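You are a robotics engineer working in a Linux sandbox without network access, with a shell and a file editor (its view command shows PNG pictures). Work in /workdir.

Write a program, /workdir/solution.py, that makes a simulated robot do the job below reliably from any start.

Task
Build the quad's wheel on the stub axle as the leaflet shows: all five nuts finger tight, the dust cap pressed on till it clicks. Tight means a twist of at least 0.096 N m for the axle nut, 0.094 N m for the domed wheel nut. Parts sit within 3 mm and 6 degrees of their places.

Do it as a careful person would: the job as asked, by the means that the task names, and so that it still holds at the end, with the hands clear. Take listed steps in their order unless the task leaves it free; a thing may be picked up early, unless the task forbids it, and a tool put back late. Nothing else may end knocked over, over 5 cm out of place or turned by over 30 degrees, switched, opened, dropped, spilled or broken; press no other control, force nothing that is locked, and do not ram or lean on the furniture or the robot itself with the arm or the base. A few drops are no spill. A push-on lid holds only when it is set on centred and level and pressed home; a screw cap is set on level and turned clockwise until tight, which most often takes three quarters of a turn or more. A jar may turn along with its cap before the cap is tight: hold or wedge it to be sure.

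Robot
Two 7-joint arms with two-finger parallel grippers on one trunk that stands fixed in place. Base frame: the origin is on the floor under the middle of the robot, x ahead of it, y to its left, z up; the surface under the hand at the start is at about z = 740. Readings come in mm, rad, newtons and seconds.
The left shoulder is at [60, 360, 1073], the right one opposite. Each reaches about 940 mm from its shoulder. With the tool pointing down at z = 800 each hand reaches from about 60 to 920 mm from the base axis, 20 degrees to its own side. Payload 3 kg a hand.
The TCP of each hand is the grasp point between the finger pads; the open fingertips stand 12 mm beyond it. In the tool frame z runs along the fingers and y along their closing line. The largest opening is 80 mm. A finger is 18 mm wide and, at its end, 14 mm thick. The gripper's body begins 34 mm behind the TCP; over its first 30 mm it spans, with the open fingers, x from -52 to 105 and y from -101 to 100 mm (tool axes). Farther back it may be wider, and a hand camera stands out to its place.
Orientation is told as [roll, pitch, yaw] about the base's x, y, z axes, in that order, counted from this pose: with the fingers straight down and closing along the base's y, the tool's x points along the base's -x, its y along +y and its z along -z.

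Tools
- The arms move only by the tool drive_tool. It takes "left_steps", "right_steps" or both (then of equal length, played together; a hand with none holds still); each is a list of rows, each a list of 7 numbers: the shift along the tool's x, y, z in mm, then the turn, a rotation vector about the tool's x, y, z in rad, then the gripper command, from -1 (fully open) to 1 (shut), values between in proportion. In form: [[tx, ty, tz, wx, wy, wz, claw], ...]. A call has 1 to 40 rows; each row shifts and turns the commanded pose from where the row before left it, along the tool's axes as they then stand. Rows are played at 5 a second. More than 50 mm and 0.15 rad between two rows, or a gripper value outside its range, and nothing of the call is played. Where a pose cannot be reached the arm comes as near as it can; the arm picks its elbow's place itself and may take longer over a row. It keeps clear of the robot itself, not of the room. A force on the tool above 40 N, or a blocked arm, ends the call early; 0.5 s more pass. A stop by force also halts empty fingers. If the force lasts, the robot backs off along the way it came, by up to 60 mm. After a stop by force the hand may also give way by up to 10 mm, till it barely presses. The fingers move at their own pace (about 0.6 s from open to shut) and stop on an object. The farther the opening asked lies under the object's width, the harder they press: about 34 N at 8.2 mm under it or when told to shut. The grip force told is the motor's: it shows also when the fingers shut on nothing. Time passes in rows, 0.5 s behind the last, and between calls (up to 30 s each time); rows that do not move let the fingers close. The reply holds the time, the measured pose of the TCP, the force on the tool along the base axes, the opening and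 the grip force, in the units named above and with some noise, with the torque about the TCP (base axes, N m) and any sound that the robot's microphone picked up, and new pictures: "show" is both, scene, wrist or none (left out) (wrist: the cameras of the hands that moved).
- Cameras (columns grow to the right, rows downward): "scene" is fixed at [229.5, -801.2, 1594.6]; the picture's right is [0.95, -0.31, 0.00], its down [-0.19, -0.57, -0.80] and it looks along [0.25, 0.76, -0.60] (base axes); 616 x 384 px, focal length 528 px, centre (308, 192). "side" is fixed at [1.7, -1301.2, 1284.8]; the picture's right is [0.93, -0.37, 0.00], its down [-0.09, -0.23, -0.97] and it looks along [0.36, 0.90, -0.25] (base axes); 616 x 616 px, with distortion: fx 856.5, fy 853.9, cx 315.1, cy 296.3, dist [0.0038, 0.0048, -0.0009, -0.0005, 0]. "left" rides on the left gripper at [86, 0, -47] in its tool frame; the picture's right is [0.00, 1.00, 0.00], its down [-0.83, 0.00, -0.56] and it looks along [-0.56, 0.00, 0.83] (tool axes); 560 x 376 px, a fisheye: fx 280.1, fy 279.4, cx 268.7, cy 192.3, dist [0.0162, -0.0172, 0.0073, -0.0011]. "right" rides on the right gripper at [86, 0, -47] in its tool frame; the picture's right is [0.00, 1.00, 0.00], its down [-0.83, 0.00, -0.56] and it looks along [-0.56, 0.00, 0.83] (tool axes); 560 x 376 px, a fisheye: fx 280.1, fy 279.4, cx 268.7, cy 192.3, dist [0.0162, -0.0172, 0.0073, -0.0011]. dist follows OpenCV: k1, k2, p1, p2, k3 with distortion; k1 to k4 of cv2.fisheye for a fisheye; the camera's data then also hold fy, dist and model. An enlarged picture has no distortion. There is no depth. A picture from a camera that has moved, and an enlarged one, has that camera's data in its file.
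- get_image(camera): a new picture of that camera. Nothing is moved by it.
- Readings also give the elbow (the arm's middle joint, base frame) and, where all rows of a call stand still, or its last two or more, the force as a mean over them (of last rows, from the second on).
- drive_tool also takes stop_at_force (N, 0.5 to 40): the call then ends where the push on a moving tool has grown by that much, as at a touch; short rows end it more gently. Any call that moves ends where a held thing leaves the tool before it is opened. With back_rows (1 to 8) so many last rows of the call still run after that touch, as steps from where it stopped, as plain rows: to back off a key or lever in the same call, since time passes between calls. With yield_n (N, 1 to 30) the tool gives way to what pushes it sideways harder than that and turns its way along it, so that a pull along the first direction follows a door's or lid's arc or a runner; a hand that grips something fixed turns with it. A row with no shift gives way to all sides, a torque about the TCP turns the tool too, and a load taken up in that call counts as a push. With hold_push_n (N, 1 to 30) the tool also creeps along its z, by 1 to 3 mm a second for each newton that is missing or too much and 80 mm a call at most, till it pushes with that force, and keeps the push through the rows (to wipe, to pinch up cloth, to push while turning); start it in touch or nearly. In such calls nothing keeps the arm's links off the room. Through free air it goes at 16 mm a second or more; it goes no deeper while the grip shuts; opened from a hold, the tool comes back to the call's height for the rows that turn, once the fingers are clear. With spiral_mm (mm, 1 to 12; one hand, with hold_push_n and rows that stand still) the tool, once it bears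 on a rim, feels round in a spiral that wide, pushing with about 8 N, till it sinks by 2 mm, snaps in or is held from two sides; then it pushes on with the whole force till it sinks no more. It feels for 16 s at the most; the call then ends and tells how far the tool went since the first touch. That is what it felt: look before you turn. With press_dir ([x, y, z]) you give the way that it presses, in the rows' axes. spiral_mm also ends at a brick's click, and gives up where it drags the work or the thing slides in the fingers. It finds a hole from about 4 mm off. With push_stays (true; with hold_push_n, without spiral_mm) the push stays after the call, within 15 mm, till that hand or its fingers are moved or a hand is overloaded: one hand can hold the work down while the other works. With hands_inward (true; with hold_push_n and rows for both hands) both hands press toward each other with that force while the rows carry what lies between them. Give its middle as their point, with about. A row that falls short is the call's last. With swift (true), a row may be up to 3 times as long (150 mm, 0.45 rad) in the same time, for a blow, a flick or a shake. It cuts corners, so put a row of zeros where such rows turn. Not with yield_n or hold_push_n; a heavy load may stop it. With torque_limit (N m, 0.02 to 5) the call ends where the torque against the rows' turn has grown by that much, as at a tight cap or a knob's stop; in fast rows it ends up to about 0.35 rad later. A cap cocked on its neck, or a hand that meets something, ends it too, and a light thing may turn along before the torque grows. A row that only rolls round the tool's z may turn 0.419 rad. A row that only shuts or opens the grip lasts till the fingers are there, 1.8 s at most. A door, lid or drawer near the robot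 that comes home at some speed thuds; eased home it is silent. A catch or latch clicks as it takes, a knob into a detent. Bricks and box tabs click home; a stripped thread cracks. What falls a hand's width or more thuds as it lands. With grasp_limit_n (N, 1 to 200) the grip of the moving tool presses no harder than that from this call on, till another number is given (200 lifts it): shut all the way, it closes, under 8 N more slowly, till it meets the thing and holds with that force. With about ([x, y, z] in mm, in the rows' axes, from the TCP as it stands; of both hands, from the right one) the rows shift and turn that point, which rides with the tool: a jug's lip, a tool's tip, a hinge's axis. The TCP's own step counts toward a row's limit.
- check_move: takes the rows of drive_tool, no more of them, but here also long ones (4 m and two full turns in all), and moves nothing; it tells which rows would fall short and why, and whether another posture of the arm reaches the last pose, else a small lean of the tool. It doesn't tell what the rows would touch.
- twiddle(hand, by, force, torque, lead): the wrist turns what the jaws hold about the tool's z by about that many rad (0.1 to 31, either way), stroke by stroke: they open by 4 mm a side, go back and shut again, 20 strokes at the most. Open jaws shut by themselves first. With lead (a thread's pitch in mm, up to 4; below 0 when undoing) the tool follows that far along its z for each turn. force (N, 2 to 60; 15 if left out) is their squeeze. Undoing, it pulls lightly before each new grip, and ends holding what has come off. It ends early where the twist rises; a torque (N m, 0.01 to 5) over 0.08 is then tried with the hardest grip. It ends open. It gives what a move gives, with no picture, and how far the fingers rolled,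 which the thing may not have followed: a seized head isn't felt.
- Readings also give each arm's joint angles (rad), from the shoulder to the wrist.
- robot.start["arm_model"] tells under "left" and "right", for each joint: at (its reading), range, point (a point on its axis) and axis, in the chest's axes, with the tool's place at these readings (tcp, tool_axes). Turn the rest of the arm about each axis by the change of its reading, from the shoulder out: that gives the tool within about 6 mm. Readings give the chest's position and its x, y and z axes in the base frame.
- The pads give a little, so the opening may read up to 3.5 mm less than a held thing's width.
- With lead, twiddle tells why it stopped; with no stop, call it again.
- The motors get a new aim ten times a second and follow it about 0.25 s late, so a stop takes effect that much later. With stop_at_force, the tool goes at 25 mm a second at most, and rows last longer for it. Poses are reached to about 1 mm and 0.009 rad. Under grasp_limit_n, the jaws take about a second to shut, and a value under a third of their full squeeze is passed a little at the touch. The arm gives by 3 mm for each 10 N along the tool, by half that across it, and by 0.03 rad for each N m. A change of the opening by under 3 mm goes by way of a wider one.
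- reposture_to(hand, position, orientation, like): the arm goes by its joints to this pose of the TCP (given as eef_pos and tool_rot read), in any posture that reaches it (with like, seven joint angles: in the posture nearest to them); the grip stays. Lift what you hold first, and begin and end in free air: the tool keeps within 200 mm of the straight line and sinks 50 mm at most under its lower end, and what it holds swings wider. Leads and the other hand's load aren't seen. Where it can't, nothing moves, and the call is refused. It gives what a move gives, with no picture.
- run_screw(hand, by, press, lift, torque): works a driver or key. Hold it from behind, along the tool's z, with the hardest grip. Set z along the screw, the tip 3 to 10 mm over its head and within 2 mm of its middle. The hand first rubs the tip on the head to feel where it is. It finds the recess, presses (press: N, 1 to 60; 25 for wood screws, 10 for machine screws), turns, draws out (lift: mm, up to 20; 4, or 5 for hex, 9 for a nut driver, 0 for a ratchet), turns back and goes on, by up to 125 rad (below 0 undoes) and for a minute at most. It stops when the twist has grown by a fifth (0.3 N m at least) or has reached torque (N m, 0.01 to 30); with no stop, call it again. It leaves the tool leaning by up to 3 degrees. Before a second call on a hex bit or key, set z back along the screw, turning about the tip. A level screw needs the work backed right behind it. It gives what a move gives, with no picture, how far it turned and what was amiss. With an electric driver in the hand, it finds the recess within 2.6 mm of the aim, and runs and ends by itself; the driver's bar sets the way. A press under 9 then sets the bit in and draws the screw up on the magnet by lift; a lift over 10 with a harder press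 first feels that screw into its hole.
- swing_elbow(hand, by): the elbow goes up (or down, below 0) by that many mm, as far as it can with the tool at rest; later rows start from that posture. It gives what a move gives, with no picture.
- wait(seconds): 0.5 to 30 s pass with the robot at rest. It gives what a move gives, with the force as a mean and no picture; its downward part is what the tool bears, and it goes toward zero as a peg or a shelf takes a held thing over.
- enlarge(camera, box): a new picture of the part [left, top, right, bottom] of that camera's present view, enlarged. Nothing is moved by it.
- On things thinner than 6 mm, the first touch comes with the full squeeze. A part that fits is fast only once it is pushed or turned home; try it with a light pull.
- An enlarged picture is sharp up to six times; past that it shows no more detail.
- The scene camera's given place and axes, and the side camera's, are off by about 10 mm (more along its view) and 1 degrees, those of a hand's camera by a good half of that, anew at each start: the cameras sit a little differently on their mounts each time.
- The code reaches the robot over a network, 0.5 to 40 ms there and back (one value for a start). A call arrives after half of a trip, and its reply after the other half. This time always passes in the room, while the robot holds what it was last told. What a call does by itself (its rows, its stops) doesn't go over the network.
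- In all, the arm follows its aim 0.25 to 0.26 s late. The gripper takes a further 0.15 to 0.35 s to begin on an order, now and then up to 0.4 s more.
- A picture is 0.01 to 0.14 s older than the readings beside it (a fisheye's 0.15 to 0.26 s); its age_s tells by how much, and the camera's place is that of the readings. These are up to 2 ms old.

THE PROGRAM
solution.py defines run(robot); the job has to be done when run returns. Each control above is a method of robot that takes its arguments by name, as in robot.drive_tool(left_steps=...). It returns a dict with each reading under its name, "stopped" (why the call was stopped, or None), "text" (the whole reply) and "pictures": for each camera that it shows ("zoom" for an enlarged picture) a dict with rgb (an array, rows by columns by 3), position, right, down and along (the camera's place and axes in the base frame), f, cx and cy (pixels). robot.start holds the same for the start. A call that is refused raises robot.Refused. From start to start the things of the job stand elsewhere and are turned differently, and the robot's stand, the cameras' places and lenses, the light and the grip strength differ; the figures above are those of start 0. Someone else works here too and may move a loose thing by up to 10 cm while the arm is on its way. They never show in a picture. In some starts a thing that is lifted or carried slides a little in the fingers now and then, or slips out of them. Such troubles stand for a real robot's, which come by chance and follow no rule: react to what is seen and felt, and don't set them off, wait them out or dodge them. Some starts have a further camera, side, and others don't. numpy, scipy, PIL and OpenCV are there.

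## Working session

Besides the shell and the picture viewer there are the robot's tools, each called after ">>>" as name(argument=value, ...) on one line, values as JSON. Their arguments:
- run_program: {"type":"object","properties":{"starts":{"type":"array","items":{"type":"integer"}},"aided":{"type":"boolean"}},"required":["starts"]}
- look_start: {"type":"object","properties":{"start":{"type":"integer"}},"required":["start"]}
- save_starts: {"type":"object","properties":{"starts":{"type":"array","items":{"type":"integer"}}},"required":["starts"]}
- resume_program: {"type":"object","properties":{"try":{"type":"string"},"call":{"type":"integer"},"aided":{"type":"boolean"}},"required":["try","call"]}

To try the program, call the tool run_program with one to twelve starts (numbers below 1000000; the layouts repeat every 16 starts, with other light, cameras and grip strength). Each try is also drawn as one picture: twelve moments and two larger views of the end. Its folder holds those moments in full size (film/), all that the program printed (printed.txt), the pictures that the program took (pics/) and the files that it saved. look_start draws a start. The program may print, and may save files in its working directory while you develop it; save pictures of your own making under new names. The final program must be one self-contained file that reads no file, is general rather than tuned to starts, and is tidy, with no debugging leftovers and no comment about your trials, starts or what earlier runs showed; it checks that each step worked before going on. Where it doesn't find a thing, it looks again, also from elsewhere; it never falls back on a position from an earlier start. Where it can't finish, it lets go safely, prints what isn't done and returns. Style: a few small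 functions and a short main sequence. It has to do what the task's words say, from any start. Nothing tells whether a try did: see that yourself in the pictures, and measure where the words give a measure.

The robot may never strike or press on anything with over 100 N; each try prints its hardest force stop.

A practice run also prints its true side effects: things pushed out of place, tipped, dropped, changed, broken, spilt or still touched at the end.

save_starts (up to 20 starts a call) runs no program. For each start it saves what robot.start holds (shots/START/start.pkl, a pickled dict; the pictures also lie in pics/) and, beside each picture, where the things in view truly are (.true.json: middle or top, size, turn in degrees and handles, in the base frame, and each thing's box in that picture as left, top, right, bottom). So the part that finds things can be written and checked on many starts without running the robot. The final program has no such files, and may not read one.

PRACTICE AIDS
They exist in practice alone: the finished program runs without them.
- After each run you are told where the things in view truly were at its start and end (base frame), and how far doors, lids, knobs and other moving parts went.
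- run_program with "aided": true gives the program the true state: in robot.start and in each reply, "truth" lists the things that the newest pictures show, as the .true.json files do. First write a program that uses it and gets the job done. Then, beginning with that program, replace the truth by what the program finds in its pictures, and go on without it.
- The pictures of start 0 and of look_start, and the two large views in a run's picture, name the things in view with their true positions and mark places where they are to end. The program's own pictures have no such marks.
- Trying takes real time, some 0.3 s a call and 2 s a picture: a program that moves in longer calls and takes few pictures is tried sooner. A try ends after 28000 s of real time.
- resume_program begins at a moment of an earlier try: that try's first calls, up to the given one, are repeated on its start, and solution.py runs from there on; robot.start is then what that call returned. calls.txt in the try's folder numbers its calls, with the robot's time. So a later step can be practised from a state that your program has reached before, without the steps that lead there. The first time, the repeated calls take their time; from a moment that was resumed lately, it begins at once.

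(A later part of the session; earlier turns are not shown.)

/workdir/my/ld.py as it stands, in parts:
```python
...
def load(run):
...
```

```bash
cd /workdir; python3 - <<'E'
import pickle,numpy as np
C=pickle.load(open('runs/040_start107/calls.pkl','rb'))
prev=None; pw=None; pt=0
for k,a,tag,r,ex in C:
    s=a.get('left_steps')
    if not s: continue
    c=round((1-s[1][6]/s[0])*40,1)
    if prev is None or abs(c-prev)>0.3 or ex: print(round(r['t'],1),'dt',round(r['t']-pt,1),'cmd',prev,'->',c,'w',pw,'->',r['left_width'],'g',r['left_gripper_force'],r['left_ft_force'],ex[:90])
    prev=c; pw=r['left_width']; pt=r['t']
E
```

```text
714.2 dt 714.2 cmd None -> 26.0 w None -> 15.0 g 0.0 [0.4, -0.6, -2.8] 
722.9 dt 2.2 cmd 26.0 -> 11.2 w 15.0 -> 9.5 g 1.4 [-0.5, 0.3, -2.6] 
739.5 dt 2.5 cmd 11.2 -> 26.0 w 12.5 -> 25.0 g 0.0 [3.1, -1.4, -0.9] 
744.1 dt 0.9 cmd 26.0 -> 26.0 w 25.1 -> 25.6 g 0.0 [0.4, 1.7, 2.2] stops so far: 1, the hardest at 41 N | stopped in row 2 (left hand): the force on the tool
745.0 dt 0.9 cmd 26.0 -> 26.0 w 25.6 -> 25.5 g 0.7 [1.5, 0.9, 5.2] stops so far: 1, the hardest at 41 N
745.9 dt 0.9 cmd 26.0 -> 26.0 w 25.5 -> 25.4 g 0.4 [2.9, 3.7, 8.2] stops so far: 1, the hardest at 41 N
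746.9 dt 1.0 cmd 26.0 -> 26.0 w 25.4 -> 25.4 g 0.2 [5.1, 2.2, 11.6] stops so far: 1, the hardest at 41 N
747.8 dt 0.9 cmd 26.0 -> 26.0 w 25.4 -> 26.0 g 0.8 [4.4, 2.0, 13.5] stops so far: 1, the hardest at 41 N
748.7 dt 0.9 cmd 26.0 -> 26.4 w 26.0 -> 26.0 g 0.8 [5.4, 2.8, 14.1] stops so far: 1, the hardest at 41 N
749.7 dt 1.0 cmd 26.4 -> 11.2 w 26.0 -> 20.6 g 0.0 [-1.3, 0.7, 1.8] stops so far: 2, the hardest at 41 N | stopped in row 1 (left hand): the force on the tool
751.2 dt 1.5 cmd 11.2 -> 11.2 w 20.6 -> 10.6 g 0.1 [0.2, 0.8, 0.1] stops so far: 2, the hardest at 41 N
753.7 dt 2.5 cmd 11.2 -> 11.3 w 10.6 -> 10.6 g 0.2 [0.1, -0.5, -0.3] stops so far: 2, the hardest at 41 N
754.6 dt 0.9 cmd 11.3 -> 11.2 w 10.6 -> 10.6 g 0.2 [0.3, -0.3, -0.6] stops so far: 2, the hardest at 41 N
755.5 dt 0.9 cmd 11.2 -> 11.2 w 10.6 -> 10.6 g 0.0 [-0.1, -0.3, 0.1] stops so far: 2, the hardest at 41 N
756.4 dt 0.9 cmd 11.2 -> 11.2 w 10.6 -> 10.6 g 0.0 [0.6, -0.5, -0.8] stops so far: 2, the hardest at 41 N
757.4 dt 1.0 cmd 11.2 -> 11.2 w 10.6 -> 10.7 g 0.1 [-1.4, -0.1, 3.9] stops so far: 2, the hardest at 41 N
758.3 dt 0.9 cmd 11.2 -> 11.2 w 10.7 -> 10.7 g 0.6 [-1.7, -1.6, 9.0] stops so far: 2, the hardest at 41 N
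759.2 dt 0.9 cmd 11.2 -> 11.2 w 10.7 -> 11.0 g 0.3 [-1.7, -1.1, 11.1] stops so far: 2, the hardest at 41 N
760.1 dt 0.9 cmd 11.2 -> 11.2 w 11.0 -> 11.0 g 0.8 [-1.1, -2.3, 13.1] stops so far: 2, the hardest at 41 N
761.0 dt 0.9 cmd 11.2 -> 11.2 w 11.0 -> 11.0 g 0.3 [0.7, -1.8, 16.6] stops so far: 2, the hardest at 41 N
761.9 dt 0.9 cmd 11.2 -> 11.2 w 11.0 -> 11.0 g 0.7 [-2.0, -3.7, 19.1] stops so far: 2, the hardest at 41 N
762.8 dt 0.9 cmd 11.2 -> 11.2 w 11.0 -> 11.0 g 0.1 [-1.1, -3.0, 21.8] stops so far: 2, the hardest at 41 N
763.7 dt 0.9 cmd 11.2 -> 11.2 w 11.0 -> 11.0 g 0.4 [-0.7, -2.1, 23.6] stops so far: 2, the hardest at 41 N
765.8 dt 2.1 cmd 11.2 -> 26.0 w 11.0 -> 25.5 g 0.0 [-0.5, -1.3, 1.3] stops so far: 2, the hardest at 41 N
766.8 dt 1.0 cmd 26.0 -> 26.0 w 25.5 -> 26.7 g 2.9 [-0.3, -6.3, 29.9] stops so far: 2, the hardest at 41 N
767.7 dt 0.9 cmd 26.0 -> 26.0 w 26.7 -> 26.7 g 2.9 [-2.2, -6.0, 32.8] stops so far: 2, the hardest at 41 N
768.6 dt 0.9 cmd 26.0 -> 26.0 w 26.7 -> 26.7 g 3.2 [-4.3, -6.0, 37.2] stops so far: 2, the hardest at 41 N
769.4 dt 0.8 cmd 26.0 -> 26.0 w 26.7 -> 26.2 g 1.1 [-1.3, 1.9, 6.0] stops so far: 3, the hardest at 42 N | stopped in row 2 (left hand): the force on the tool
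770.8 dt 1.4 cmd 26.0 -> 26.0 w 26.2 -> 26.3 g 1.7 [1.4, -1.0, 6.2] stops so far: 3, the hardest at 42 N
771.7 dt 0.9 cmd 26.0 -> 26.0 w 26.3 -> 26.3 g 2.0 [-0.2, -1.1, 11.0] stops so far: 3, the hardest at 42 N
772.6 dt 0.9 cmd 26.0 -> 26.0 w 26.3 -> 26.3 g 1.6 [0.7, -1.8, 12.8] stops so far: 3, the hardest at 42 N
773.5 dt 0.9 cmd 26.0 -> 26.0 w 26.3 -> 26.3 g 2.1 [1.7, -1.2, 16.8] stops so far: 3, the hardest at 42 N
774.4 dt 0.9 cmd 26.0 -> 26.0 w 26.3 -> 26.3 g 2.0 [1.5, -3.4, 19.4] stops so far: 3, the hardest at 42 N
775.7 dt 1.3 cmd 26.0 -> 11.2 w 26.3 -> 11.9 g 2.2 [1.6, -2.5, 18.8] stops so far: 3, the hardest at 42 N
776.7 dt 1.0 cmd 11.2 -> 11.2 w 11.9 -> 11.9 g 1.3 [3.3, -3.8, 11.2] stops so far: 3, the hardest at 42 N
778.8 dt 2.1 cmd 11.2 -> 11.3 w 11.9 -> 12.1 g 2.7 [1.2, -6.8, 3.3] stops so far: 3, the hardest at 42 N
779.7 dt 0.9 cmd 11.3 -> 11.2 w 12.1 -> 11.1 g 0.1 [-1.3, -2.1, 3.1] stops so far: 3, the hardest at 42 N
780.6 dt 0.9 cmd 11.2 -> 11.2 w 11.1 -> 10.9 g 0.1 [-3.6, 1.8, 3.1] stops so far: 3, the hardest at 42 N
781.5 dt 0.9 cmd 11.2 -> 11.2 w 10.9 -> 10.8 g 0.1 [0.3, 0.8, -0.7] stops so far: 3, the hardest at 42 N
782.5 dt 1.0 cmd 11.2 -> 11.2 w 10.8 -> 10.8 g 0.1 [0.3, -0.1, -0.3] stops so far: 3, the hardest at 42 N
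783.4 dt 0.9 cmd 11.2 -> 11.2 w 10.8 -> 10.8 g 0.0 [-0.2, -0.7, -0.2] stops so far: 3, the hardest at 42 N
784.3 dt 0.9 cmd 11.2 -> 11.2 w 10.8 -> 10.8 g 0.0 [0.5, -0.1, -0.1] stops so far: 3, the hardest at 42 N
785.2 dt 0.9 cmd 11.2 -> 11.2 w 10.8 -> 10.8 g 0.1 [-0.6, 0.0, 4.1] stops so far: 3, the hardest at 42 N
786.1 dt 0.9 cmd 11.2 -> 11.2 w 10.8 -> 10.8 g 0.2 [-0.2, -0.7, 7.9] stops so far: 3, the hardest at 42 N
787.0 dt 0.9 cmd 11.2 -> 11.2 w 10.8 -> 11.3 g 0.7 [0.3, 0.1, 12.5] stops so far: 3, the hardest at 42 N
787.9 dt 0.9 cmd 11.2 -> 11.2 w 11.3 -> 11.4 g 0.7 [0.6, -1.0, 16.3] stops so far: 3, the hardest at 42 N
788.8 dt 0.9 cmd 11.2 -> 11.2 w 11.4 -> 11.4 g 1.5 [1.0, -2.9, 19.2] stops so far: 3, the hardest at 42 N
789.8 dt 1.0 cmd 11.2 -> 11.2 w 11.4 -> 11.5 g 1.1 [3.3, -1.0, 20.8] stops so far: 3, the hardest at 42 N
790.7 dt 0.9 cmd 11.2 -> 11.2 w 11.5 -> 11.7 g 1.2 [2.4, -2.3, 25.5] stops so far: 3, the hardest at 42 N
791.6 dt 0.9 cmd 11.2 -> 11.2 w 11.7 -> 11.8 g 2.4 [2.0, -2.1, 28.1] stops so far: 3, the hardest at 42 N
793.9 dt 2.3 cmd 11.2 -> 26.0 w 11.8 -> 25.3 g 0.0 [1.8, -1.9, 0.2] stops so far: 3, the hardest at 42 N
794.9 dt 1.0 cmd 26.0 -> 26.0 w 25.3 -> 27.2 g 3.5 [5.0, -6.6, 31.8] stops so far: 3, the hardest at 42 N
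795.8 dt 0.9 cmd 26.0 -> 26.0 w 27.2 -> 27.4 g 3.8 [3.2, -4.0, 35.1] stops so far: 3, the hardest at 42 N
796.7 dt 0.9 cmd 26.0 -> 26.0 w 27.4 -> 30.6 g 0.1 [-1.3, 1.4, 4.3] stops so far: 4, the hardest at 42 N | stopped in row 2 (left hand): the force on the tool
797.6 dt 0.9 cmd 26.0 -> 26.0 w 30.6 -> 26.0 g 1.4 [1.1, 2.0, 6.1] stops so far: 4, the hardest at 42 N
798.5 dt 0.9 cmd 26.0 -> 26.0 w 26.0 -> 26.0 g 0.7 [1.0, 2.0, 9.8] stops so far: 4, the hardest at 42 N
799.4 dt 0.9 cmd 26.0 -> 26.0 w 26.0 -> 26.0 g 0.9 [1.7, 2.2, 11.9] stops so far: 4, the hardest at 42 N
800.3 dt 0.9 cmd 26.0 -> 26.0 w 26.0 -> 26.0 g 0.8 [3.5, 2.2, 14.7] stops so far: 4, the hardest at 42 N
801.2 dt 0.9 cmd 26.0 -> 26.0 w 26.0 -> 26.0 g 0.9 [2.8, 1.7, 18.8] stops so far: 4, the hardest at 42 N
802.1 dt 0.9 cmd 26.0 -> 26.0 w 26.0 -> 26.0 g 1.0 [3.1, 3.0, 22.3] stops so far: 4, the hardest at 42 N
803.3 dt 1.2 cmd 26.0 -> 11.2 w 26.0 -> 13.2 g 6.4 [4.8, 0.9, 21.1] stops so far: 4, the hardest at 42 N
804.2 dt 0.9 cmd 11.2 -> 11.2 w 13.2 -> 13.1 g 6.3 [9.0, 1.0, 12.7] stops so far: 4, the hardest at 42 N
805.5 dt 1.3 cmd 11.2 -> 11.3 w 13.1 -> 13.1 g 5.6 [14.0, -2.6, 3.8] stops so far: 4, the hardest at 42 N
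806.5 dt 1.0 cmd 11.3 -> 11.2 w 13.1 -> 11.5 g 2.5 [4.7, -1.5, 5.3] stops so far: 4, the hardest at 42 N
807.4 dt 0.9 cmd 11.2 -> 11.2 w 11.5 -> 11.0 g 0.0 [0.1, -0.6, 6.0] stops so far: 4, the hardest at 42 N
808.3 dt 0.9 cmd 11.2 -> 11.2 w 11.0 -> 10.6 g 0.1 [-4.7, -1.1, 6.5] stops so far: 4, the hardest at 42 N
809.2 dt 0.9 cmd 11.2 -> 11.2 w 10.6 -> 10.7 g 0.1 [-3.4, -1.4, 4.4] stops so far: 4, the hardest at 42 N
810.1 dt 0.9 cmd 11.2 -> 11.2 w 10.7 -> 11.2 g 0.8 [-1.7, -2.9, 4.2] stops so far: 4, the hardest at 42 N
811.0 dt 0.9 cmd 11.2 -> 11.2 w 11.2 -> 11.2 g 0.3 [0.4, 0.3, 0.5] stops so far: 4, the hardest at 42 N
811.9 dt 0.9 cmd 11.2 -> 11.2 w 11.2 -> 11.1 g 0.1 [0.4, 0.3, -0.3] stops so far: 4, the hardest at 42 N
812.8 dt 0.9 cmd 11.2 -> 11.2 w 11.1 -> 11.1 g 0.1 [0.0, 0.2, 0.8] stops so far: 4, the hardest at 42 N
813.8 dt 1.0 cmd 11.2 -> 11.2 w 11.1 -> 10.5 g 0.0 [-6.3, -0.3, 6.0] stops so far: 4, the hardest at 42 N
814.7 dt 0.9 cmd 11.2 -> 11.2 w 10.5 -> 10.2 g 0.0 [-7.9, -0.4, 11.8] stops so far: 4, the hardest at 42 N
815.6 dt 0.9 cmd 11.2 -> 11.2 w 10.2 -> 10.1 g 0.1 [-9.9, -1.5, 19.2] stops so far: 4, the hardest at 42 N
816.5 dt 0.9 cmd 11.2 -> 11.2 w 10.1 -> 9.6 g 0.0 [-13.0, -1.1, 26.3] stops so far: 4, the hardest at 42 N
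817.4 dt 0.9 cmd 11.2 -> 11.2 w 9.6 -> 9.0 g 0.1 [-18.1, -1.9, 32.5] stops so far: 4, the hardest at 42 N
818.2 dt 0.8 cmd 11.2 -> 11.2 w 9.0 -> 8.5 g 0.0 [-1.0, -1.3, 3.4] stops so far: 5, the hardest at 45 N | stopped in row 2 (left hand): the force on the tool
819.6 dt 1.4 cmd 11.2 -> 11.2 w 8.5 -> 11.4 g 0.1 [-2.1, 0.7, 8.2] stops so far: 5, the hardest at 45 N
820.6 dt 1.0 cmd 11.2 -> 11.2 w 11.4 -> 11.3 g 0.0 [-3.1, 0.4, 12.8] stops so far: 5, the hardest at 45 N
822.3 dt 1.7 cmd 11.2 -> 26.0 w 11.3 -> 26.7 g 0.1 [-0.7, -0.2, -0.1] stops so far: 5, the hardest at 45 N
823.2 dt 0.9 cmd 26.0 -> 26.0 w 26.7 -> 27.1 g 1.2 [-2.6, 0.7, 15.9] stops so far: 5, the hardest at 45 N
824.1 dt 0.9 cmd 26.0 -> 26.0 w 27.1 -> 27.1 g 1.2 [-4.2, 2.2, 19.8] stops so far: 5, the hardest at 45 N
825.1 dt 1.0 cmd 26.0 -> 26.0 w 27.1 -> 27.1 g 1.2 [-5.2, 2.3, 22.0] stops so far: 5, the hardest at 45 N
826.0 dt 0.9 cmd 26.0 -> 26.0 w 27.1 -> 27.1 g 1.6 [-5.7, 2.8, 24.6] stops so far: 5, the hardest at 45 N
826.9 dt 0.9 cmd 26.0 -> 26.0 w 27.1 -> 27.1 g 1.4 [-5.2, 3.5, 28.5] stops so far: 5, the hardest at 45 N
827.8 dt 0.9 cmd 26.0 -> 26.0 w 27.1 -> 27.1 g 1.4 [-6.7, 4.3, 31.2] stops so far: 5, the hardest at 45 N
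828.7 dt 0.9 cmd 26.0 -> 26.0 w 27.1 -> 27.1 g 1.5 [-8.8, 4.8, 34.7] stops so far: 5, the hardest at 45 N
829.6 dt 0.9 cmd 26.0 -> 26.0 w 27.1 -> 27.1 g 1.6 [-6.6, 3.8, 37.6] stops so far: 5, the hardest at 45 N
830.6 dt 1.0 cmd 26.0 -> 26.0 w 27.1 -> 27.0 g 0.3 [-1.3, 1.2, 6.1] stops so far: 6, the hardest at 45 N | stopped in row 2 (left hand): the force on the tool
832.2 dt 1.6 cmd 26.0 -> 11.2 w 27.0 -> 11.9 g 0.6 [-1.4, 0.9, 3.3] stops so far: 6, the hardest at 45 N
832.9 dt 0.7 cmd 11.2 -> 11.2 w 11.9 -> 11.8 g 0.2 [0.0, -0.2, 0.3] stops so far: 6, the hardest at 45 N
833.8 dt 0.9 cmd 11.2 -> 11.2 w 11.8 -> 11.8 g 0.0 [0.3, 1.1, -0.4] stops so far: 6, the hardest at 45 N
834.7 dt 0.9 cmd 11.2 -> 11.2 w 11.8 -> 11.8 g 0.1 [-0.2, -0.2, -0.1] stops so far: 6, the hardest at 45 N
835.6 dt 0.9 cmd 11.2 -> 11.2 w 11.8 -> 11.8 g 0.1 [-0.6, -0.1, -0.2] stops so far: 6, the hardest at 45 N
836.5 dt 0.9 cmd 11.2 -> 11.2 w 11.8 -> 11.8 g 0.3 [-0.8, -1.4, 3.7] stops so far: 6, the hardest at 45 N
837.5 dt 1.0 cmd 11.2 -> 11.2 w 11.8 -> 11.8 g 0.1 [1.1, 0.1, 6.6] stops so far: 6, the hardest at 45 N
838.4 dt 0.9 cmd 11.2 -> 11.2 w 11.8 -> 11.8 g 0.0 [-0.2, -0.5, 9.0] stops so far: 6, the hardest at 45 N
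839.3 dt 0.9 cmd 11.2 -> 11.2 w 11.8 -> 11.8 g 0.1 [-0.5, -1.4, 13.8] stops so far: 6, the hardest at 45 N
841.1 dt 1.8 cmd 11.2 -> 11.2 w 11.8 -> 12.7 g 0.1 [-0.8, -0.5, 17.7] stops so far: 6, the hardest at 45 N
842.2 dt 1.1 cmd 11.2 -> 11.2 w 12.7 -> 12.0 g 0.0 [0.1, -0.1, 0.6] stops so far: 7, the hardest at 45 N | stopped in row 2 (left hand): the force on the tool
848.0 dt 5.8 cmd 11.2 -> 26.0 w 12.0 -> 14.3 g 0.0 [0.0, 0.3, -0.2] stops so far: 7, the hardest at 45 N
848.9 dt 0.9 cmd 26.0 -> 26.0 w 14.3 -> 14.4 g 0.0 [0.1, 0.0, -2.0] stops so far: 7, the hardest at 45 N
849.8 dt 0.9 cmd 26.0 -> 26.0 w 14.4 -> 14.4 g 0.1 [-0.3, 0.4, -1.7] stops so far: 7, the hardest at 45 N
851.6 dt 1.8 cmd 26.0 -> 11.2 w 14.4 -> 9.3 g 2.6 [0.1, 0.2, -0.7] stops so far: 7, the hardest at 45 N
853.1 dt 1.5 cmd 11.2 -> 11.2 w 9.3 -> 11.5 g 0.1 [0.0, 0.0, -0.3] stops so far: 7, the hardest at 45 N
854.0 dt 0.9 cmd 11.2 -> 11.2 w 11.5 -> 11.5 g 0.1 [-0.6, 0.6, 0.5] stops so far: 7, the hardest at 45 N
854.9 dt 0.9 cmd 11.2 -> 11.2 w 11.5 -> 11.5 g 0.0 [0.1, 0.3, -0.5] stops so far: 7, the hardest at 45 N
855.8 dt 0.9 cmd 11.2 -> 11.2 w 11.5 -> 11.5 g 0.1 [-0.2, -0.2, -1.1] stops so far: 7, the hardest at 45 N
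856.8 dt 1.0 cmd 11.2 -> 11.2 w 11.5 -> 11.5 g 0.1 [0.0, -0.2, 0.1] stops so far: 7, the hardest at 45 N
857.7 dt 0.9 cmd 11.2 -> 11.2 w 11.5 -> 11.5 g 0.2 [0.1, -0.3, 0.7] stops so far: 7, the hardest at 45 N
858.6 dt 0.9 cmd 11.2 -> 11.2 w 11.5 -> 11.5 g 0.0 [0.7, 0.3, -0.6] stops so far: 7, the hardest at 45 N
859.5 dt 0.9 cmd 11.2 -> 11.2 w 11.5 -> 11.5 g 0.1 [0.6, -0.6, 0.4] stops so far: 7, the hardest at 45 N
860.4 dt 0.9 cmd 11.2 -> 11.2 w 11.5 -> 11.5 g 0.0 [0.3, -0.1, -0.8] stops so far: 7, the hardest at 45 N
861.3 dt 0.9 cmd 11.2 -> 11.2 w 11.5 -> 11.5 g 0.1 [0.4, 0.5, -0.2] stops so far: 7, the hardest at 45 N
862.2 dt 0.9 cmd 11.2 -> 11.2 w 11.5 -> 11.6 g 0.6 [0.4, 0.4, 4.4] stops so far: 7, the hardest at 45 N
863.1 dt 0.9 cmd 11.2 -> 11.2 w 11.6 -> 11.6 g 0.1 [-1.5, 1.1, 8.9] stops so far: 7, the hardest at 45 N
864.0 dt 0.9 cmd 11.2 -> 11.2 w 11.6 -> 11.6 g 0.8 [-1.5, 1.4, 13.4] stops so far: 7, the hardest at 45 N
865.0 dt 1.0 cmd 11.2 -> 11.2 w 11.6 -> 11.3 g 0.0 [-2.0, 4.4, 15.7] stops so far: 7, the hardest at 45 N
866.0 dt 1.0 cmd 11.2 -> 11.2 w 11.3 -> 10.8 g 0.2 [-1.2, -0.6, 1.1] stops so far: 8, the hardest at 45 N | stopped in row 2 (left hand): the force on the tool
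867.0 dt 1.0 cmd 11.2 -> 11.2 w 10.8 -> 10.8 g 0.0 [0.0, -0.7, -0.5] stops so far: 8, the hardest at 45 N
867.9 dt 0.9 cmd 11.2 -> 11.2 w 10.8 -> 10.8 g 0.1 [-0.3, -0.1, -0.6] stops so far: 8, the hardest at 45 N
868.8 dt 0.9 cmd 11.2 -> 11.2 w 10.8 -> 10.8 g 0.1 [0.5, 1.0, 0.6] stops so far: 8, the hardest at 45 N
874.5 dt 5.7 cmd 11.2 -> 26.0 w 10.8 -> 14.7 g 0.2 [0.1, 1.5, -0.8] stops so far: 8, the hardest at 45 N
875.4 dt 0.9 cmd 26.0 -> 26.0 w 14.7 -> 14.7 g 0.1 [-0.8, 0.4, -1.5] stops so far: 8, the hardest at 45 N
876.3 dt 0.9 cmd 26.0 -> 26.0 w 14.7 -> 14.7 g 0.2 [-0.7, -0.1, -2.5] stops so far: 8, the hardest at 45 N
877.3 dt 1.0 cmd 26.0 -> 26.0 w 14.7 -> 14.7 g 0.0 [-0.4, -0.6, -2.5] stops so far: 8, the hardest at 45 N
878.2 dt 0.9 cmd 26.0 -> 26.0 w 14.7 -> 14.7 g 0.1 [0.9, -0.4, -2.7] stops so far: 8, the hardest at 45 N
879.1 dt 0.9 cmd 26.0 -> 26.0 w 14.7 -> 14.7 g 0.1 [-0.1, 0.0, -2.7] stops so far: 8, the hardest at 45 N
880.0 dt 0.9 cmd 26.0 -> 26.0 w 14.7 -> 14.8 g 0.1 [-0.1, 0.7, -1.9] stops so far: 8, the hardest at 45 N
880.9 dt 0.9 cmd 26.0 -> 26.0 w 14.8 -> 14.8 g 0.1 [-0.1, -0.2, -1.2] stops so far: 8, the hardest at 45 N
881.8 dt 0.9 cmd 26.0 -> 26.0 w 14.8 -> 14.8 g 0.0 [0.7, 0.9, -1.8] stops so far: 8, the hardest at 45 N
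882.7 dt 0.9 cmd 26.0 -> 26.0 w 14.8 -> 14.8 g 0.0 [-0.6, 0.5, -2.8] stops so far: 8, the hardest at 45 N
884.9 dt 2.2 cmd 26.0 -> 11.2 w 14.8 -> 9.3 g 3.6 [-0.5, 0.1, 2.7] stops so far: 8, the hardest at 45 N
886.5 dt 1.6 cmd 11.2 -> 11.2 w 9.3 -> 11.0 g 0.0 [-0.3, 0.4, 0.1] stops so far: 8, the hardest at 45 N
889.2 dt 2.7 cmd 11.2 -> 11.3 w 11.0 -> 11.0 g 0.2 [-0.6, 0.5, 0.0] stops so far: 8, the hardest at 45 N
890.1 dt 0.9 cmd 11.3 -> 11.2 w 11.0 -> 11.0 g 0.1 [1.0, 0.5, -0.3] stops so far: 8, the hardest at 45 N
891.1 dt 1.0 cmd 11.2 -> 11.2 w 11.0 -> 11.0 g 0.1 [-0.6, 0.3, -0.3] stops so far: 8, the hardest at 45 N
891.9 dt 0.8 cmd 11.2 -> 11.2 w 11.0 -> 11.0 g 0.0 [-1.3, 0.5, 1.3] stops so far: 9, the hardest at 45 N | stopped in row 2 (left hand): the force on the tool
892.9 dt 1.0 cmd 11.2 -> 11.2 w 11.0 -> 11.1 g 0.1 [-1.2, 0.7, 4.9] stops so far: 9, the hardest at 45 N
< truncated lines 140-212 >
...26.0 -> 26.0 w 14.3 -> 14.4 g 0.1 [-2.5, 2.7, 6.6] stops so far: 11, the hardest at 45 N
985.1 dt 0.9 cmd 26.0 -> 26.0 w 14.4 -> 14.3 g 0.0 [-2.5, 3.6, 5.3] stops so far: 11, the hardest at 45 N
986.1 dt 1.0 cmd 26.0 -> 26.0 w 14.3 -> 14.3 g 0.1 [-1.5, 3.0, 5.5] stops so far: 11, the hardest at 45 N
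987.0 dt 0.9 cmd 26.0 -> 26.0 w 14.3 -> 14.3 g 0.0 [0.4, 2.2, 2.5] stops so far: 11, the hardest at 45 N
987.9 dt 0.9 cmd 26.0 -> 26.0 w 14.3 -> 14.4 g 0.1 [-1.2, 0.0, 1.0] stops so far: 11, the hardest at 45 N
988.8 dt 0.9 cmd 26.0 -> 26.0 w 14.4 -> 14.4 g 0.1 [-0.3, -0.4, -1.8] stops so far: 11, the hardest at 45 N
989.7 dt 0.9 cmd 26.0 -> 26.0 w 14.4 -> 14.6 g 0.1 [-0.2, 0.3, -2.1] stops so far: 11, the hardest at 45 N
991.4 dt 1.7 cmd 26.0 -> 11.2 w 14.6 -> 12.4 g 0.1 [-0.1, -0.1, 0.1] stops so far: 11, the hardest at 45 N
993.0 dt 1.6 cmd 11.2 -> 11.2 w 12.4 -> 11.4 g 0.1 [-0.2, -0.3, 0.5] stops so far: 11, the hardest at 45 N
993.9 dt 0.9 cmd 11.2 -> 11.2 w 11.4 -> 11.4 g 0.1 [-0.4, -0.8, -0.2] stops so far: 11, the hardest at 45 N
994.8 dt 0.9 cmd 11.2 -> 11.2 w 11.4 -> 11.4 g 0.0 [-0.1, 0.5, -0.7] stops so far: 11, the hardest at 45 N
995.7 dt 0.9 cmd 11.2 -> 11.2 w 11.4 -> 11.5 g 0.3 [-0.9, -0.4, 4.8] stops so far: 11, the hardest at 45 N
996.6 dt 0.9 cmd 11.2 -> 11.2 w 11.5 -> 11.5 g 0.3 [-2.0, -1.0, 7.4] stops so far: 11, the hardest at 45 N
997.5 dt 0.9 cmd 11.2 -> 11.2 w 11.5 -> 10.9 g 0.2 [0.9, -0.9, 3.9] stops so far: 11, the hardest at 45 N
998.4 dt 0.9 cmd 11.2 -> 11.2 w 10.9 -> 11.2 g 0.1 [0.6, -0.5, 4.2] stops so far: 11, the hardest at 45 N
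999.3 dt 0.9 cmd 11.2 -> 11.2 w 11.2 -> 11.2 g 0.0 [1.2, -0.5, 2.9] stops so far: 11, the hardest at 45 N
1005.1 dt 5.8 cmd 11.2 -> 26.0 w 11.2 -> 14.6 g 0.1 [1.3, -0.5, 3.1] stops so far: 11, the hardest at 45 N
1006.0 dt 0.9 cmd 26.0 -> 26.0 w 14.6 -> 14.7 g 0.0 [0.2, 0.1, -1.8] stops so far: 11, the hardest at 45 N
1006.9 dt 0.9 cmd 26.0 -> 26.0 w 14.7 -> 14.7 g 0.0 [-0.3, 0.2, -2.1] stops so far: 11, the hardest at 45 N
1009.2 dt 2.3 cmd 26.0 -> 11.2 w 14.7 -> 12.4 g 0.0 [-0.8, -0.1, -0.1] stops so far: 11, the hardest at 45 N
1010.6 dt 1.4 cmd 11.2 -> 11.2 w 12.4 -> 11.1 g 0.0 [-1.1, -0.1, 0.0] stops so far: 11, the hardest at 45 N
1011.5 dt 0.9 cmd 11.2 -> 11.2 w 11.1 -> 11.1 g 0.1 [-0.5, 0.1, 0.4] stops so far: 11, the hardest at 45 N
1012.4 dt 0.9 cmd 11.2 -> 11.2 w 11.1 -> 11.1 g 0.1 [-0.1, 0.9, 0.2] stops so far: 11, the hardest at 45 N
1013.4 dt 1.0 cmd 11.2 -> 11.2 w 11.1 -> 11.1 g 0.1 [-0.3, 0.1, -0.1] stops so far: 11, the hardest at 45 N
1014.3 dt 0.9 cmd 11.2 -> 11.2 w 11.1 -> 11.4 g 0.2 [-1.1, -1.0, 3.4] stops so far: 11, the hardest at 45 N
1015.2 dt 0.9 cmd 11.2 -> 11.2 w 11.4 -> 10.8 g 0.1 [1.5, -1.4, 1.7] stops so far: 11, the hardest at 45 N
1016.1 dt 0.9 cmd 11.2 -> 11.2 w 10.8 -> 10.8 g 0.1 [0.3, -0.6, 0.9] stops so far: 11, the hardest at 45 N
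1021.8 dt 5.7 cmd 11.2 -> 26.0 w 10.8 -> 14.7 g 0.0 [-1.1, -0.7, -0.4] stops so far: 11, the hardest at 45 N
1022.7 dt 0.9 cmd 26.0 -> 26.0 w 14.7 -> 14.7 g 0.0 [0.2, -0.2, -1.3] stops so far: 11, the hardest at 45 N
1023.6 dt 0.9 cmd 26.0 -> 26.0 w 14.7 -> 14.8 g 0.0 [0.6, 0.1, -2.8] stops so far: 11, the hardest at 45 N
1025.3 dt 1.7 cmd 26.0 -> 11.2 w 14.8 -> 9.5 g 1.8 [-0.2, -0.3, 0.1] stops so far: 11, the hardest at 45 N
1027.1 dt 1.8 cmd 11.2 -> 11.2 w 9.5 -> 11.2 g 0.0 [0.3, 0.1, -0.2] stops so far: 11, the hardest at 45 N
1028.0 dt 0.9 cmd 11.2 -> 11.2 w 11.2 -> 11.2 g 0.1 [-0.1, 0.0, 0.5] stops so far: 11, the hardest at 45 N
1028.9 dt 0.9 cmd 11.2 -> 11.2 w 11.2 -> 11.2 g 0.1 [-0.3, -0.5, 0.1] stops so far: 11, the hardest at 45 N
1029.8 dt 0.9 cmd 11.2 -> 11.2 w 11.2 -> 11.2 g 0.0 [-0.4, -0.5, 0.2] stops so far: 11, the hardest at 45 N
1030.7 dt 0.9 cmd 11.2 -> 11.2 w 11.2 -> 11.5 g 0.0 [-1.1, 0.0, 3.5] stops so far: 11, the hardest at 45 N
1031.6 dt 0.9 cmd 11.2 -> 11.2 w 11.5 -> 10.6 g 0.1 [0.6, 0.7, 2.8] stops so far: 11, the hardest at 45 N
1032.5 dt 0.9 cmd 11.2 -> 11.2 w 10.6 -> 10.5 g 0.0 [1.1, -0.5, 3.2] stops so far: 11, the hardest at 45 N
1033.5 dt 1.0 cmd 11.2 -> 11.2 w 10.5 -> 10.6 g 0.1 [0.4, 0.4, 2.7] stops so far: 11, the hardest at 45 N
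1039.2 dt 5.7 cmd 11.2 -> 26.0 w 10.6 -> 14.6 g 0.0 [0.0, -0.8, 2.3] stops so far: 11, the hardest at 45 N
1040.1 dt 0.9 cmd 26.0 -> 26.0 w 14.6 -> 14.7 g 0.1 [-0.3, -0.2, -2.4] stops so far: 11, the hardest at 45 N
1041.0 dt 0.9 cmd 26.0 -> 26.0 w 14.7 -> 14.7 g 0.0 [0.3, -0.6, -1.7] stops so far: 11, the hardest at 45 N
1041.9 dt 0.9 cmd 26.0 -> 26.0 w 14.7 -> 14.7 g 0.1 [0.4, -0.7, -1.9] stops so far: 11, the hardest at 45 N
1043.8 dt 1.9 cmd 26.0 -> 11.2 w 14.7 -> 9.4 g 3.5 [-1.0, 0.5, 0.4] stops so far: 11, the hardest at 45 N
1045.2 dt 1.4 cmd 11.2 -> 11.2 w 9.4 -> 10.9 g 0.0 [0.2, 0.2, 0.8] stops so far: 11, the hardest at 45 N
1046.3 dt 1.1 cmd 11.2 -> 11.3 w 10.9 -> 10.9 g 0.1 [-0.6, 0.2, 0.1] stops so far: 11, the hardest at 45 N
1047.2 dt 0.9 cmd 11.3 -> 11.2 w 10.9 -> 10.9 g 0.0 [0.0, 0.6, 0.1] stops so far: 11, the hardest at 45 N
1048.1 dt 0.9 cmd 11.2 -> 11.2 w 10.9 -> 10.9 g 0.2 [-0.4, 0.4, 3.3] stops so far: 11, the hardest at 45 N
1049.0 dt 0.9 cmd 11.2 -> 11.2 w 10.9 -> 10.9 g 0.1 [0.4, -0.1, 5.8] stops so far: 11, the hardest at 45 N
1050.0 dt 1.0 cmd 11.2 -> 11.2 w 10.9 -> 11.2 g 0.5 [-0.3, -1.1, 9.7] stops so far: 11, the hardest at 45 N
1050.9 dt 0.9 cmd 11.2 -> 11.2 w 11.2 -> 11.5 g 1.0 [-1.3, -0.8, 15.0] stops so far: 11, the hardest at 45 N
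1051.8 dt 0.9 cmd 11.2 -> 11.2 w 11.5 -> 11.5 g 1.9 [-3.6, 0.1, 18.7] stops so far: 11, the hardest at 45 N
1052.7 dt 0.9 cmd 11.2 -> 11.2 w 11.5 -> 11.5 g 1.7 [-1.4, -1.2, 21.6] stops so far: 11, the hardest at 45 N
1053.7 dt 1.0 cmd 11.2 -> 11.2 w 11.5 -> 10.8 g 0.0 [1.3, 0.2, 1.4] stops so far: 12, the hardest at 45 N | stopped in row 2 (left hand): the force on the too
1054.6 dt 0.9 cmd 11.2 -> 11.2 w 10.8 -> 10.8 g 0.1 [-0.4, 0.2, 0.4] stops so far: 12, the hardest at 45 N
1060.4 dt 5.8 cmd 11.2 -> 26.0 w 10.8 -> 14.1 g 0.1 [0.1, -0.5, 0.4] stops so far: 12, the hardest at 45 N
1061.3 dt 0.9 cmd 26.0 -> 26.0 w 14.1 -> 14.1 g 0.1 [0.1, 0.0, -1.7] stops so far: 12, the hardest at 45 N
1062.2 dt 0.9 cmd 26.0 -> 26.0 w 14.1 -> 14.2 g 0.1 [0.2, 0.6, -1.8] stops so far: 12, the hardest at 45 N
1063.7 dt 1.5 cmd 26.0 -> 15.6 w 14.2 -> 14.1 g 0.0 [0.0, 0.2, -2.1] stops so far: 12, the hardest at 45 N
1065.2 dt 1.5 cmd 15.6 -> 11.2 w 14.1 -> 9.4 g 3.5 [0.5, 0.3, 1.0] stops so far: 12, the hardest at 45 N
1067.0 dt 1.8 cmd 11.2 -> 11.2 w 9.4 -> 11.1 g 0.1 [0.0, 0.0, 0.5] stops so far: 12, the hardest at 45 N
1069.0 dt 2.0 cmd 11.2 -> 11.3 w 11.1 -> 11.1 g 0.1 [0.5, 0.5, 0.1] stops so far: 12, the hardest at 45 N
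1069.9 dt 0.9 cmd 11.3 -> 11.2 w 11.1 -> 11.1 g 0.1 [0.2, 0.7, 0.3] stops so far: 12, the hardest at 45 N
1070.8 dt 0.9 cmd 11.2 -> 11.2 w 11.1 -> 11.1 g 0.0 [0.9, 0.4, -0.1] stops so far: 12, the hardest at 45 N
1071.7 dt 0.9 cmd 11.2 -> 11.2 w 11.1 -> 11.1 g 0.0 [0.1, 0.3, 0.5] stops so far: 12, the hardest at 45 N
1072.6 dt 0.9 cmd 11.2 -> 11.2 w 11.1 -> 11.1 g 0.0 [0.5, 0.2, 0.5] stops so far: 12, the hardest at 45 N
1073.5 dt 0.9 cmd 11.2 -> 11.2 w 11.1 -> 11.1 g 0.0 [0.4, 0.8, -0.4] stops so far: 12, the hardest at 45 N
1074.4 dt 0.9 cmd 11.2 -> 11.2 w 11.1 -> 11.1 g 0.1 [0.1, 0.2, 0.3] stops so far: 12, the hardest at 45 N
1075.3 dt 0.9 cmd 11.2 -> 11.2 w 11.1 -> 11.1 g 0.1 [-0.2, -0.2, 0.2] stops so far: 12, the hardest at 45 N
1076.2 dt 0.9 cmd 11.2 -> 11.2 w 11.1 -> 11.1 g 0.1 [-0.5, 0.2, 0.4] stops so far: 12, the hardest at 45 N
1077.2 dt 1.0 cmd 11.2 -> 11.2 w 11.1 -> 11.1 g 0.3 [-0.9, 0.4, 3.9] stops so far: 12, the hardest at 45 N
1078.1 dt 0.9 cmd 11.2 -> 11.2 w 11.1 -> 11.0 g 0.1 [0.4, 1.3, 1.4] stops so far: 12, the hardest at 45 N
1079.0 dt 0.9 cmd 11.2 -> 11.2 w 11.0 -> 11.0 g 0.0 [-0.2, -0.6, 0.7] stops so far: 12, the hardest at 45 N
1079.9 dt 0.9 cmd 11.2 -> 11.2 w 11.0 -> 11.0 g 0.1 [-0.1, -0.1, -0.1] stops so far: 12, the hardest at 45 N
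1085.6 dt 5.7 cmd 11.2 -> 26.0 w 11.0 -> 14.2 g 0.1 [-0.9, 0.0, -0.9] stops so far: 12, the hardest at 45 N
1086.5 dt 0.9 cmd 26.0 -> 26.0 w 14.2 -> 14.2 g 0.1 [0.5, 0.3, -2.1] stops so far: 12, the hardest at 45 N
1087.4 dt 0.9 cmd 26.0 -> 26.0 w 14.2 -> 14.3 g 0.2 [1.4, -0.5, -2.8] stops so far: 12, the hardest at 45 N
1088.3 dt 0.9 cmd 26.0 -> 26.0 w 14.3 -> 14.3 g 0.1 [-0.8, 0.0, -3.1] stops so far: 12, the hardest at 45 N
1089.3 dt 1.0 cmd 26.0 -> 26.0 w 14.3 -> 14.3 g 0.1 [0.4, 0.1, -2.2] stops so far: 12, the hardest at 45 N
1090.2 dt 0.9 cmd 26.0 -> 15.6 w 14.3 -> 13.3 g 0.1 [0.6, -0.2, -2.0] stops so far: 12, the hardest at 45 N
1092.1 dt 1.9 cmd 15.6 -> 11.2 w 13.3 -> 9.3 g 2.4 [-0.6, -0.7, 0.3] stops so far: 12, the hardest at 45 N
1093.6 dt 1.5 cmd 11.2 -> 11.2 w 9.3 -> 11.5 g 0.1 [-0.7, 1.0, -0.4] stops so far: 12, the hardest at 45 N
1096.1 dt 2.5 cmd 11.2 -> 11.3 w 11.5 -> 11.5 g 0.2 [0.3, 0.6, 0.1] stops so far: 12, the hardest at 45 N
1097.0 dt 0.9 cmd 11.3 -> 11.2 w 11.5 -> 11.5 g 0.0 [0.4, 0.3, -0.8] stops so far: 12, the hardest at 45 N
1097.9 dt 0.9 cmd 11.2 -> 11.2 w 11.5 -> 11.5 g 0.1 [0.3, 0.0, 0.2] stops so far: 12, the hardest at 45 N
1098.8 dt 0.9 cmd 11.2 -> 11.2 w 11.5 -> 11.5 g 0.1 [-1.0, -0.2, 2.2] stops so far: 12, the hardest at 45 N
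1099.7 dt 0.9 cmd 11.2 -> 11.2 w 11.5 -> 11.5 g 0.3 [-0.1, -0.8, 5.8] stops so far: 12, the hardest at 45 N
1100.6 dt 0.9 cmd 11.2 -> 11.2 w 11.5 -> 11.4 g 0.0 [-3.5, -1.7, 9.3] stops so far: 12, the hardest at 45 N
1101.5 dt 0.9 cmd 11.2 -> 11.2 w 11.4 -> 10.9 g 0.1 [-2.3, 1.2, 5.5] stops so far: 12, the hardest at 45 N
1102.5 dt 1.0 cmd 11.2 -> 11.2 w 10.9 -> 11.0 g 0.1 [0.2, 0.0, 5.5] stops so far: 12, the hardest at 45 N
1103.4 dt 0.9 cmd 11.2 -> 11.2 w 11.0 -> 11.1 g 0.0 [-0.3, 0.8, 5.8] stops so far: 12, the hardest at 45 N
1104.3 dt 0.9 cmd 11.2 -> 11.2 w 11.1 -> 11.1 g 0.0 [-0.7, 1.8, 6.8] stops so far: 12, the hardest at 45 N
1105.2 dt 0.9 cmd 11.2 -> 11.2 w 11.1 -> 11.1 g 0.1 [0.5, 2.7, 4.8] stops so far: 12, the hardest at 45 N
1111.4 dt 6.2 cmd 11.2 -> 26.0 w 11.1 -> 14.5 g 0.2 [-0.7, 0.1, 0.6] stops so far: 12, the hardest at 45 N
1112.3 dt 0.9 cmd 26.0 -> 26.0 w 14.5 -> 14.6 g 0.2 [-0.7, 1.1, -0.2] stops so far: 12, the hardest at 45 N
1113.2 dt 0.9 cmd 26.0 -> 26.0 w 14.6 -> 14.6 g 0.1 [-0.7, -0.5, -1.9] stops so far: 12, the hardest at 45 N
1114.1 dt 0.9 cmd 26.0 -> 26.0 w 14.6 -> 14.6 g 0.0 [0.6, 0.0, -1.9] stops so far: 12, the hardest at 45 N
1115.0 dt 0.9 cmd 26.0 -> 26.0 w 14.6 -> 14.6 g 0.0 [-0.7, -0.1, -2.0] stops so far: 12, the hardest at 45 N
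1115.9 dt 0.9 cmd 26.0 -> 26.0 w 14.6 -> 14.6 g 0.2 [-0.1, 0.2, -2.5] stops so far: 12, the hardest at 45 N
1116.8 dt 0.9 cmd 26.0 -> 26.0 w 14.6 -> 14.6 g 0.1 [-0.6, 0.0, -2.3] stops so far: 12, the hardest at 45 N
1117.8 dt 1.0 cmd 26.0 -> 26.0 w 14.6 -> 14.6 g 0.1 [-0.2, 0.5, -2.2] stops so far: 12, the hardest at 45 N
1118.7 dt 0.9 cmd 26.0 -> 26.0 w 14.6 -> 14.6 g 0.1 [0.0, -0.2, -2.1] stops so far: 12, the hardest at 45 N
1119.6 dt 0.9 cmd 26.0 -> 26.0 w 14.6 -> 14.6 g 0.0 [0.6, -0.3, -1.2] stops so far: 12, the hardest at 45 N
1121.2 dt 1.6 cmd 26.0 -> 16.0 w 14.6 -> 13.7 g 0.0 [0.1, 0.4, -1.9] stops so far: 12, the hardest at 45 N
1122.7 dt 1.5 cmd 16.0 -> 11.2 w 13.7 -> 10.7 g 0.1 [0.2, 0.1, -0.1] stops so far: 12, the hardest at 45 N
1123.7 dt 1.0 cmd 11.2 -> 11.2 w 10.7 -> 11.0 g 0.0 [-0.5, 0.4, 0.5] stops so far: 12, the hardest at 45 N
1125.6 dt 1.9 cmd 11.2 -> 11.3 w 11.0 -> 11.0 g 0.0 [-0.6, -0.6, 0.7] stops so far: 12, the hardest at 45 N
1126.5 dt 0.9 cmd 11.3 -> 11.2 w 11.0 -> 11.0 g 0.1 [-0.3, 1.0, 0.7] stops so far: 12, the hardest at 45 N
1127.4 dt 0.9 cmd 11.2 -> 11.2 w 11.0 -> 11.0 g 0.1 [-0.5, 0.6, 0.4] stops so far: 12, the hardest at 45 N
1128.3 dt 0.9 cmd 11.2 -> 11.2 w 11.0 -> 11.0 g 0.1 [0.0, -0.2, -0.3] stops so far: 12, the hardest at 45 N
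1129.2 dt 0.9 cmd 11.2 -> 11.2 w 11.0 -> 11.0 g 0.1 [0.2, -0.7, 0.4] stops so far: 12, the hardest at 45 N
1130.1 dt 0.9 cmd 11.2 -> 11.2 w 11.0 -> 11.0 g 0.0 [0.2, 1.1, 0.0] stops so far: 12, the hardest at 45 N
1131.1 dt 1.0 cmd 11.2 -> 11.2 w 11.0 -> 11.0 g 0.0 [1.2, -1.8, 0.1] stops so far: 12, the hardest at 45 N
1132.0 dt 0.9 cmd 11.2 -> 11.2 w 11.0 -> 11.1 g 0.0 [-0.4, 0.5, -0.8] stops so far: 12, the hardest at 45 N
1132.9 dt 0.9 cmd 11.2 -> 11.2 w 11.1 -> 11.1 g 0.1 [0.5, -0.7, 0.2] stops so far: 12, the hardest at 45 N
1138.6 dt 5.7 cmd 11.2 -> 26.0 w 11.1 -> 14.2 g 0.1 [-1.1, -0.3, -0.6] stops so far: 12, the hardest at 45 N
1139.5 dt 0.9 cmd 26.0 -> 26.0 w 14.2 -> 14.2 g 0.0 [0.3, 1.3, -2.3] stops so far: 12, the hardest at 45 N
1140.5 dt 1.0 cmd 26.0 -> 26.0 w 14.2 -> 14.4 g 0.1 [1.0, -0.1, -2.0] stops so far: 12, the hardest at 45 N
1141.9 dt 1.4 cmd 26.0 -> 15.6 w 14.4 -> 13.9 g 0.1 [-0.4, 0.0, -3.1] stops so far: 12, the hardest at 45 N
1143.5 dt 1.6 cmd 15.6 -> 11.2 w 13.9 -> 9.6 g 4.5 [0.1, -0.5, 0.5] stops so far: 12, the hardest at 45 N
1144.5 dt 1.0 cmd 11.2 -> 11.2 w 9.6 -> 10.6 g 0.1 [-0.6, -0.2, -0.1] stops so far: 12, the hardest at 45 N
1145.6 dt 1.1 cmd 11.2 -> 11.3 w 10.6 -> 10.6 g 0.1 [0.3, -0.1, -0.2] stops so far: 12, the hardest at 45 N
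1146.5 dt 0.9 cmd 11.3 -> 11.2 w 10.6 -> 10.6 g 0.0 [0.0, 0.6, -0.1] stops so far: 12, the hardest at 45 N
1147.4 dt 0.9 cmd 11.2 -> 11.2 w 10.6 -> 10.6 g 0.0 [0.3, -0.6, 0.5] stops so far: 12, the hardest at 45 N
1148.3 dt 0.9 cmd 11.2 -> 11.2 w 10.6 -> 10.6 g 0.0 [0.3, 0.2, 1.2] stops so far: 12, the hardest at 45 N
1149.2 dt 0.9 cmd 11.2 -> 11.2 w 10.6 -> 10.6 g 0.0 [-0.7, -0.1, -0.8] stops so far: 12, the hardest at 45 N
1150.2 dt 1.0 cmd 11.2 -> 11.2 w 10.6 -> 10.6 g 0.0 [0.1, -0.2, -0.5] stops so far: 12, the hardest at 45 N
1151.1 dt 0.9 cmd 11.2 -> 11.2 w 10.6 -> 10.6 g 0.1 [0.3, -0.5, -0.1] stops so far: 12, the hardest at 45 N
1152.0 dt 0.9 cmd 11.2 -> 11.2 w 10.6 -> 10.6 g 0.1 [-0.1, -0.7, 0.3] stops so far: 12, the hardest at 45 N
1152.9 dt 0.9 cmd 11.2 -> 11.2 w 10.6 -> 10.6 g 0.1 [0.1, -0.4, -0.1] stops so far: 12, the hardest at 45 N
1153.8 dt 0.9 cmd 11.2 -> 11.2 w 10.6 -> 10.6 g 0.0 [-0.7, -0.5, -0.2] stops so far: 12, the hardest at 45 N
1154.7 dt 0.9 cmd 11.2 -> 11.2 w 10.6 -> 10.5 g 0.0 [-0.5, -0.1, 1.2] stops so far: 12, the hardest at 45 N
1155.6 dt 0.9 cmd 11.2 -> 11.2 w 10.5 -> 10.5 g 0.1 [0.9, -1.0, -0.1] stops so far: 12, the hardest at 45 N
1156.5 dt 0.9 cmd 11.2 -> 11.2 w 10.5 -> 10.5 g 0.1 [-0.7, -0.7, 0.5] stops so far: 12, the hardest at 45 N
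1162.3 dt 5.8 cmd 11.2 -> 26.0 w 10.5 -> 14.3 g 0.0 [0.7, 0.2, -0.8] stops so far: 12, the hardest at 45 N
1163.2 dt 0.9 cmd 26.0 -> 26.0 w 14.3 -> 14.3 g 0.1 [-0.1, -0.1, -2.8] stops so far: 12, the hardest at 45 N
1164.1 dt 0.9 cmd 26.0 -> 26.0 w 14.3 -> 14.4 g 0.0 [0.5, 0.2, -3.4] stops so far: 12, the hardest at 45 N
1165.0 dt 0.9 cmd 26.0 -> 15.8 w 14.4 -> 13.5 g 0.1 [0.4, 0.7, -2.5] stops so far: 12, the hardest at 45 N
1166.7 dt 1.7 cmd 15.8 -> 11.2 w 13.5 -> 9.2 g 1.8 [-0.5, -0.3, 0.3] stops so far: 12, the hardest at 45 N
```

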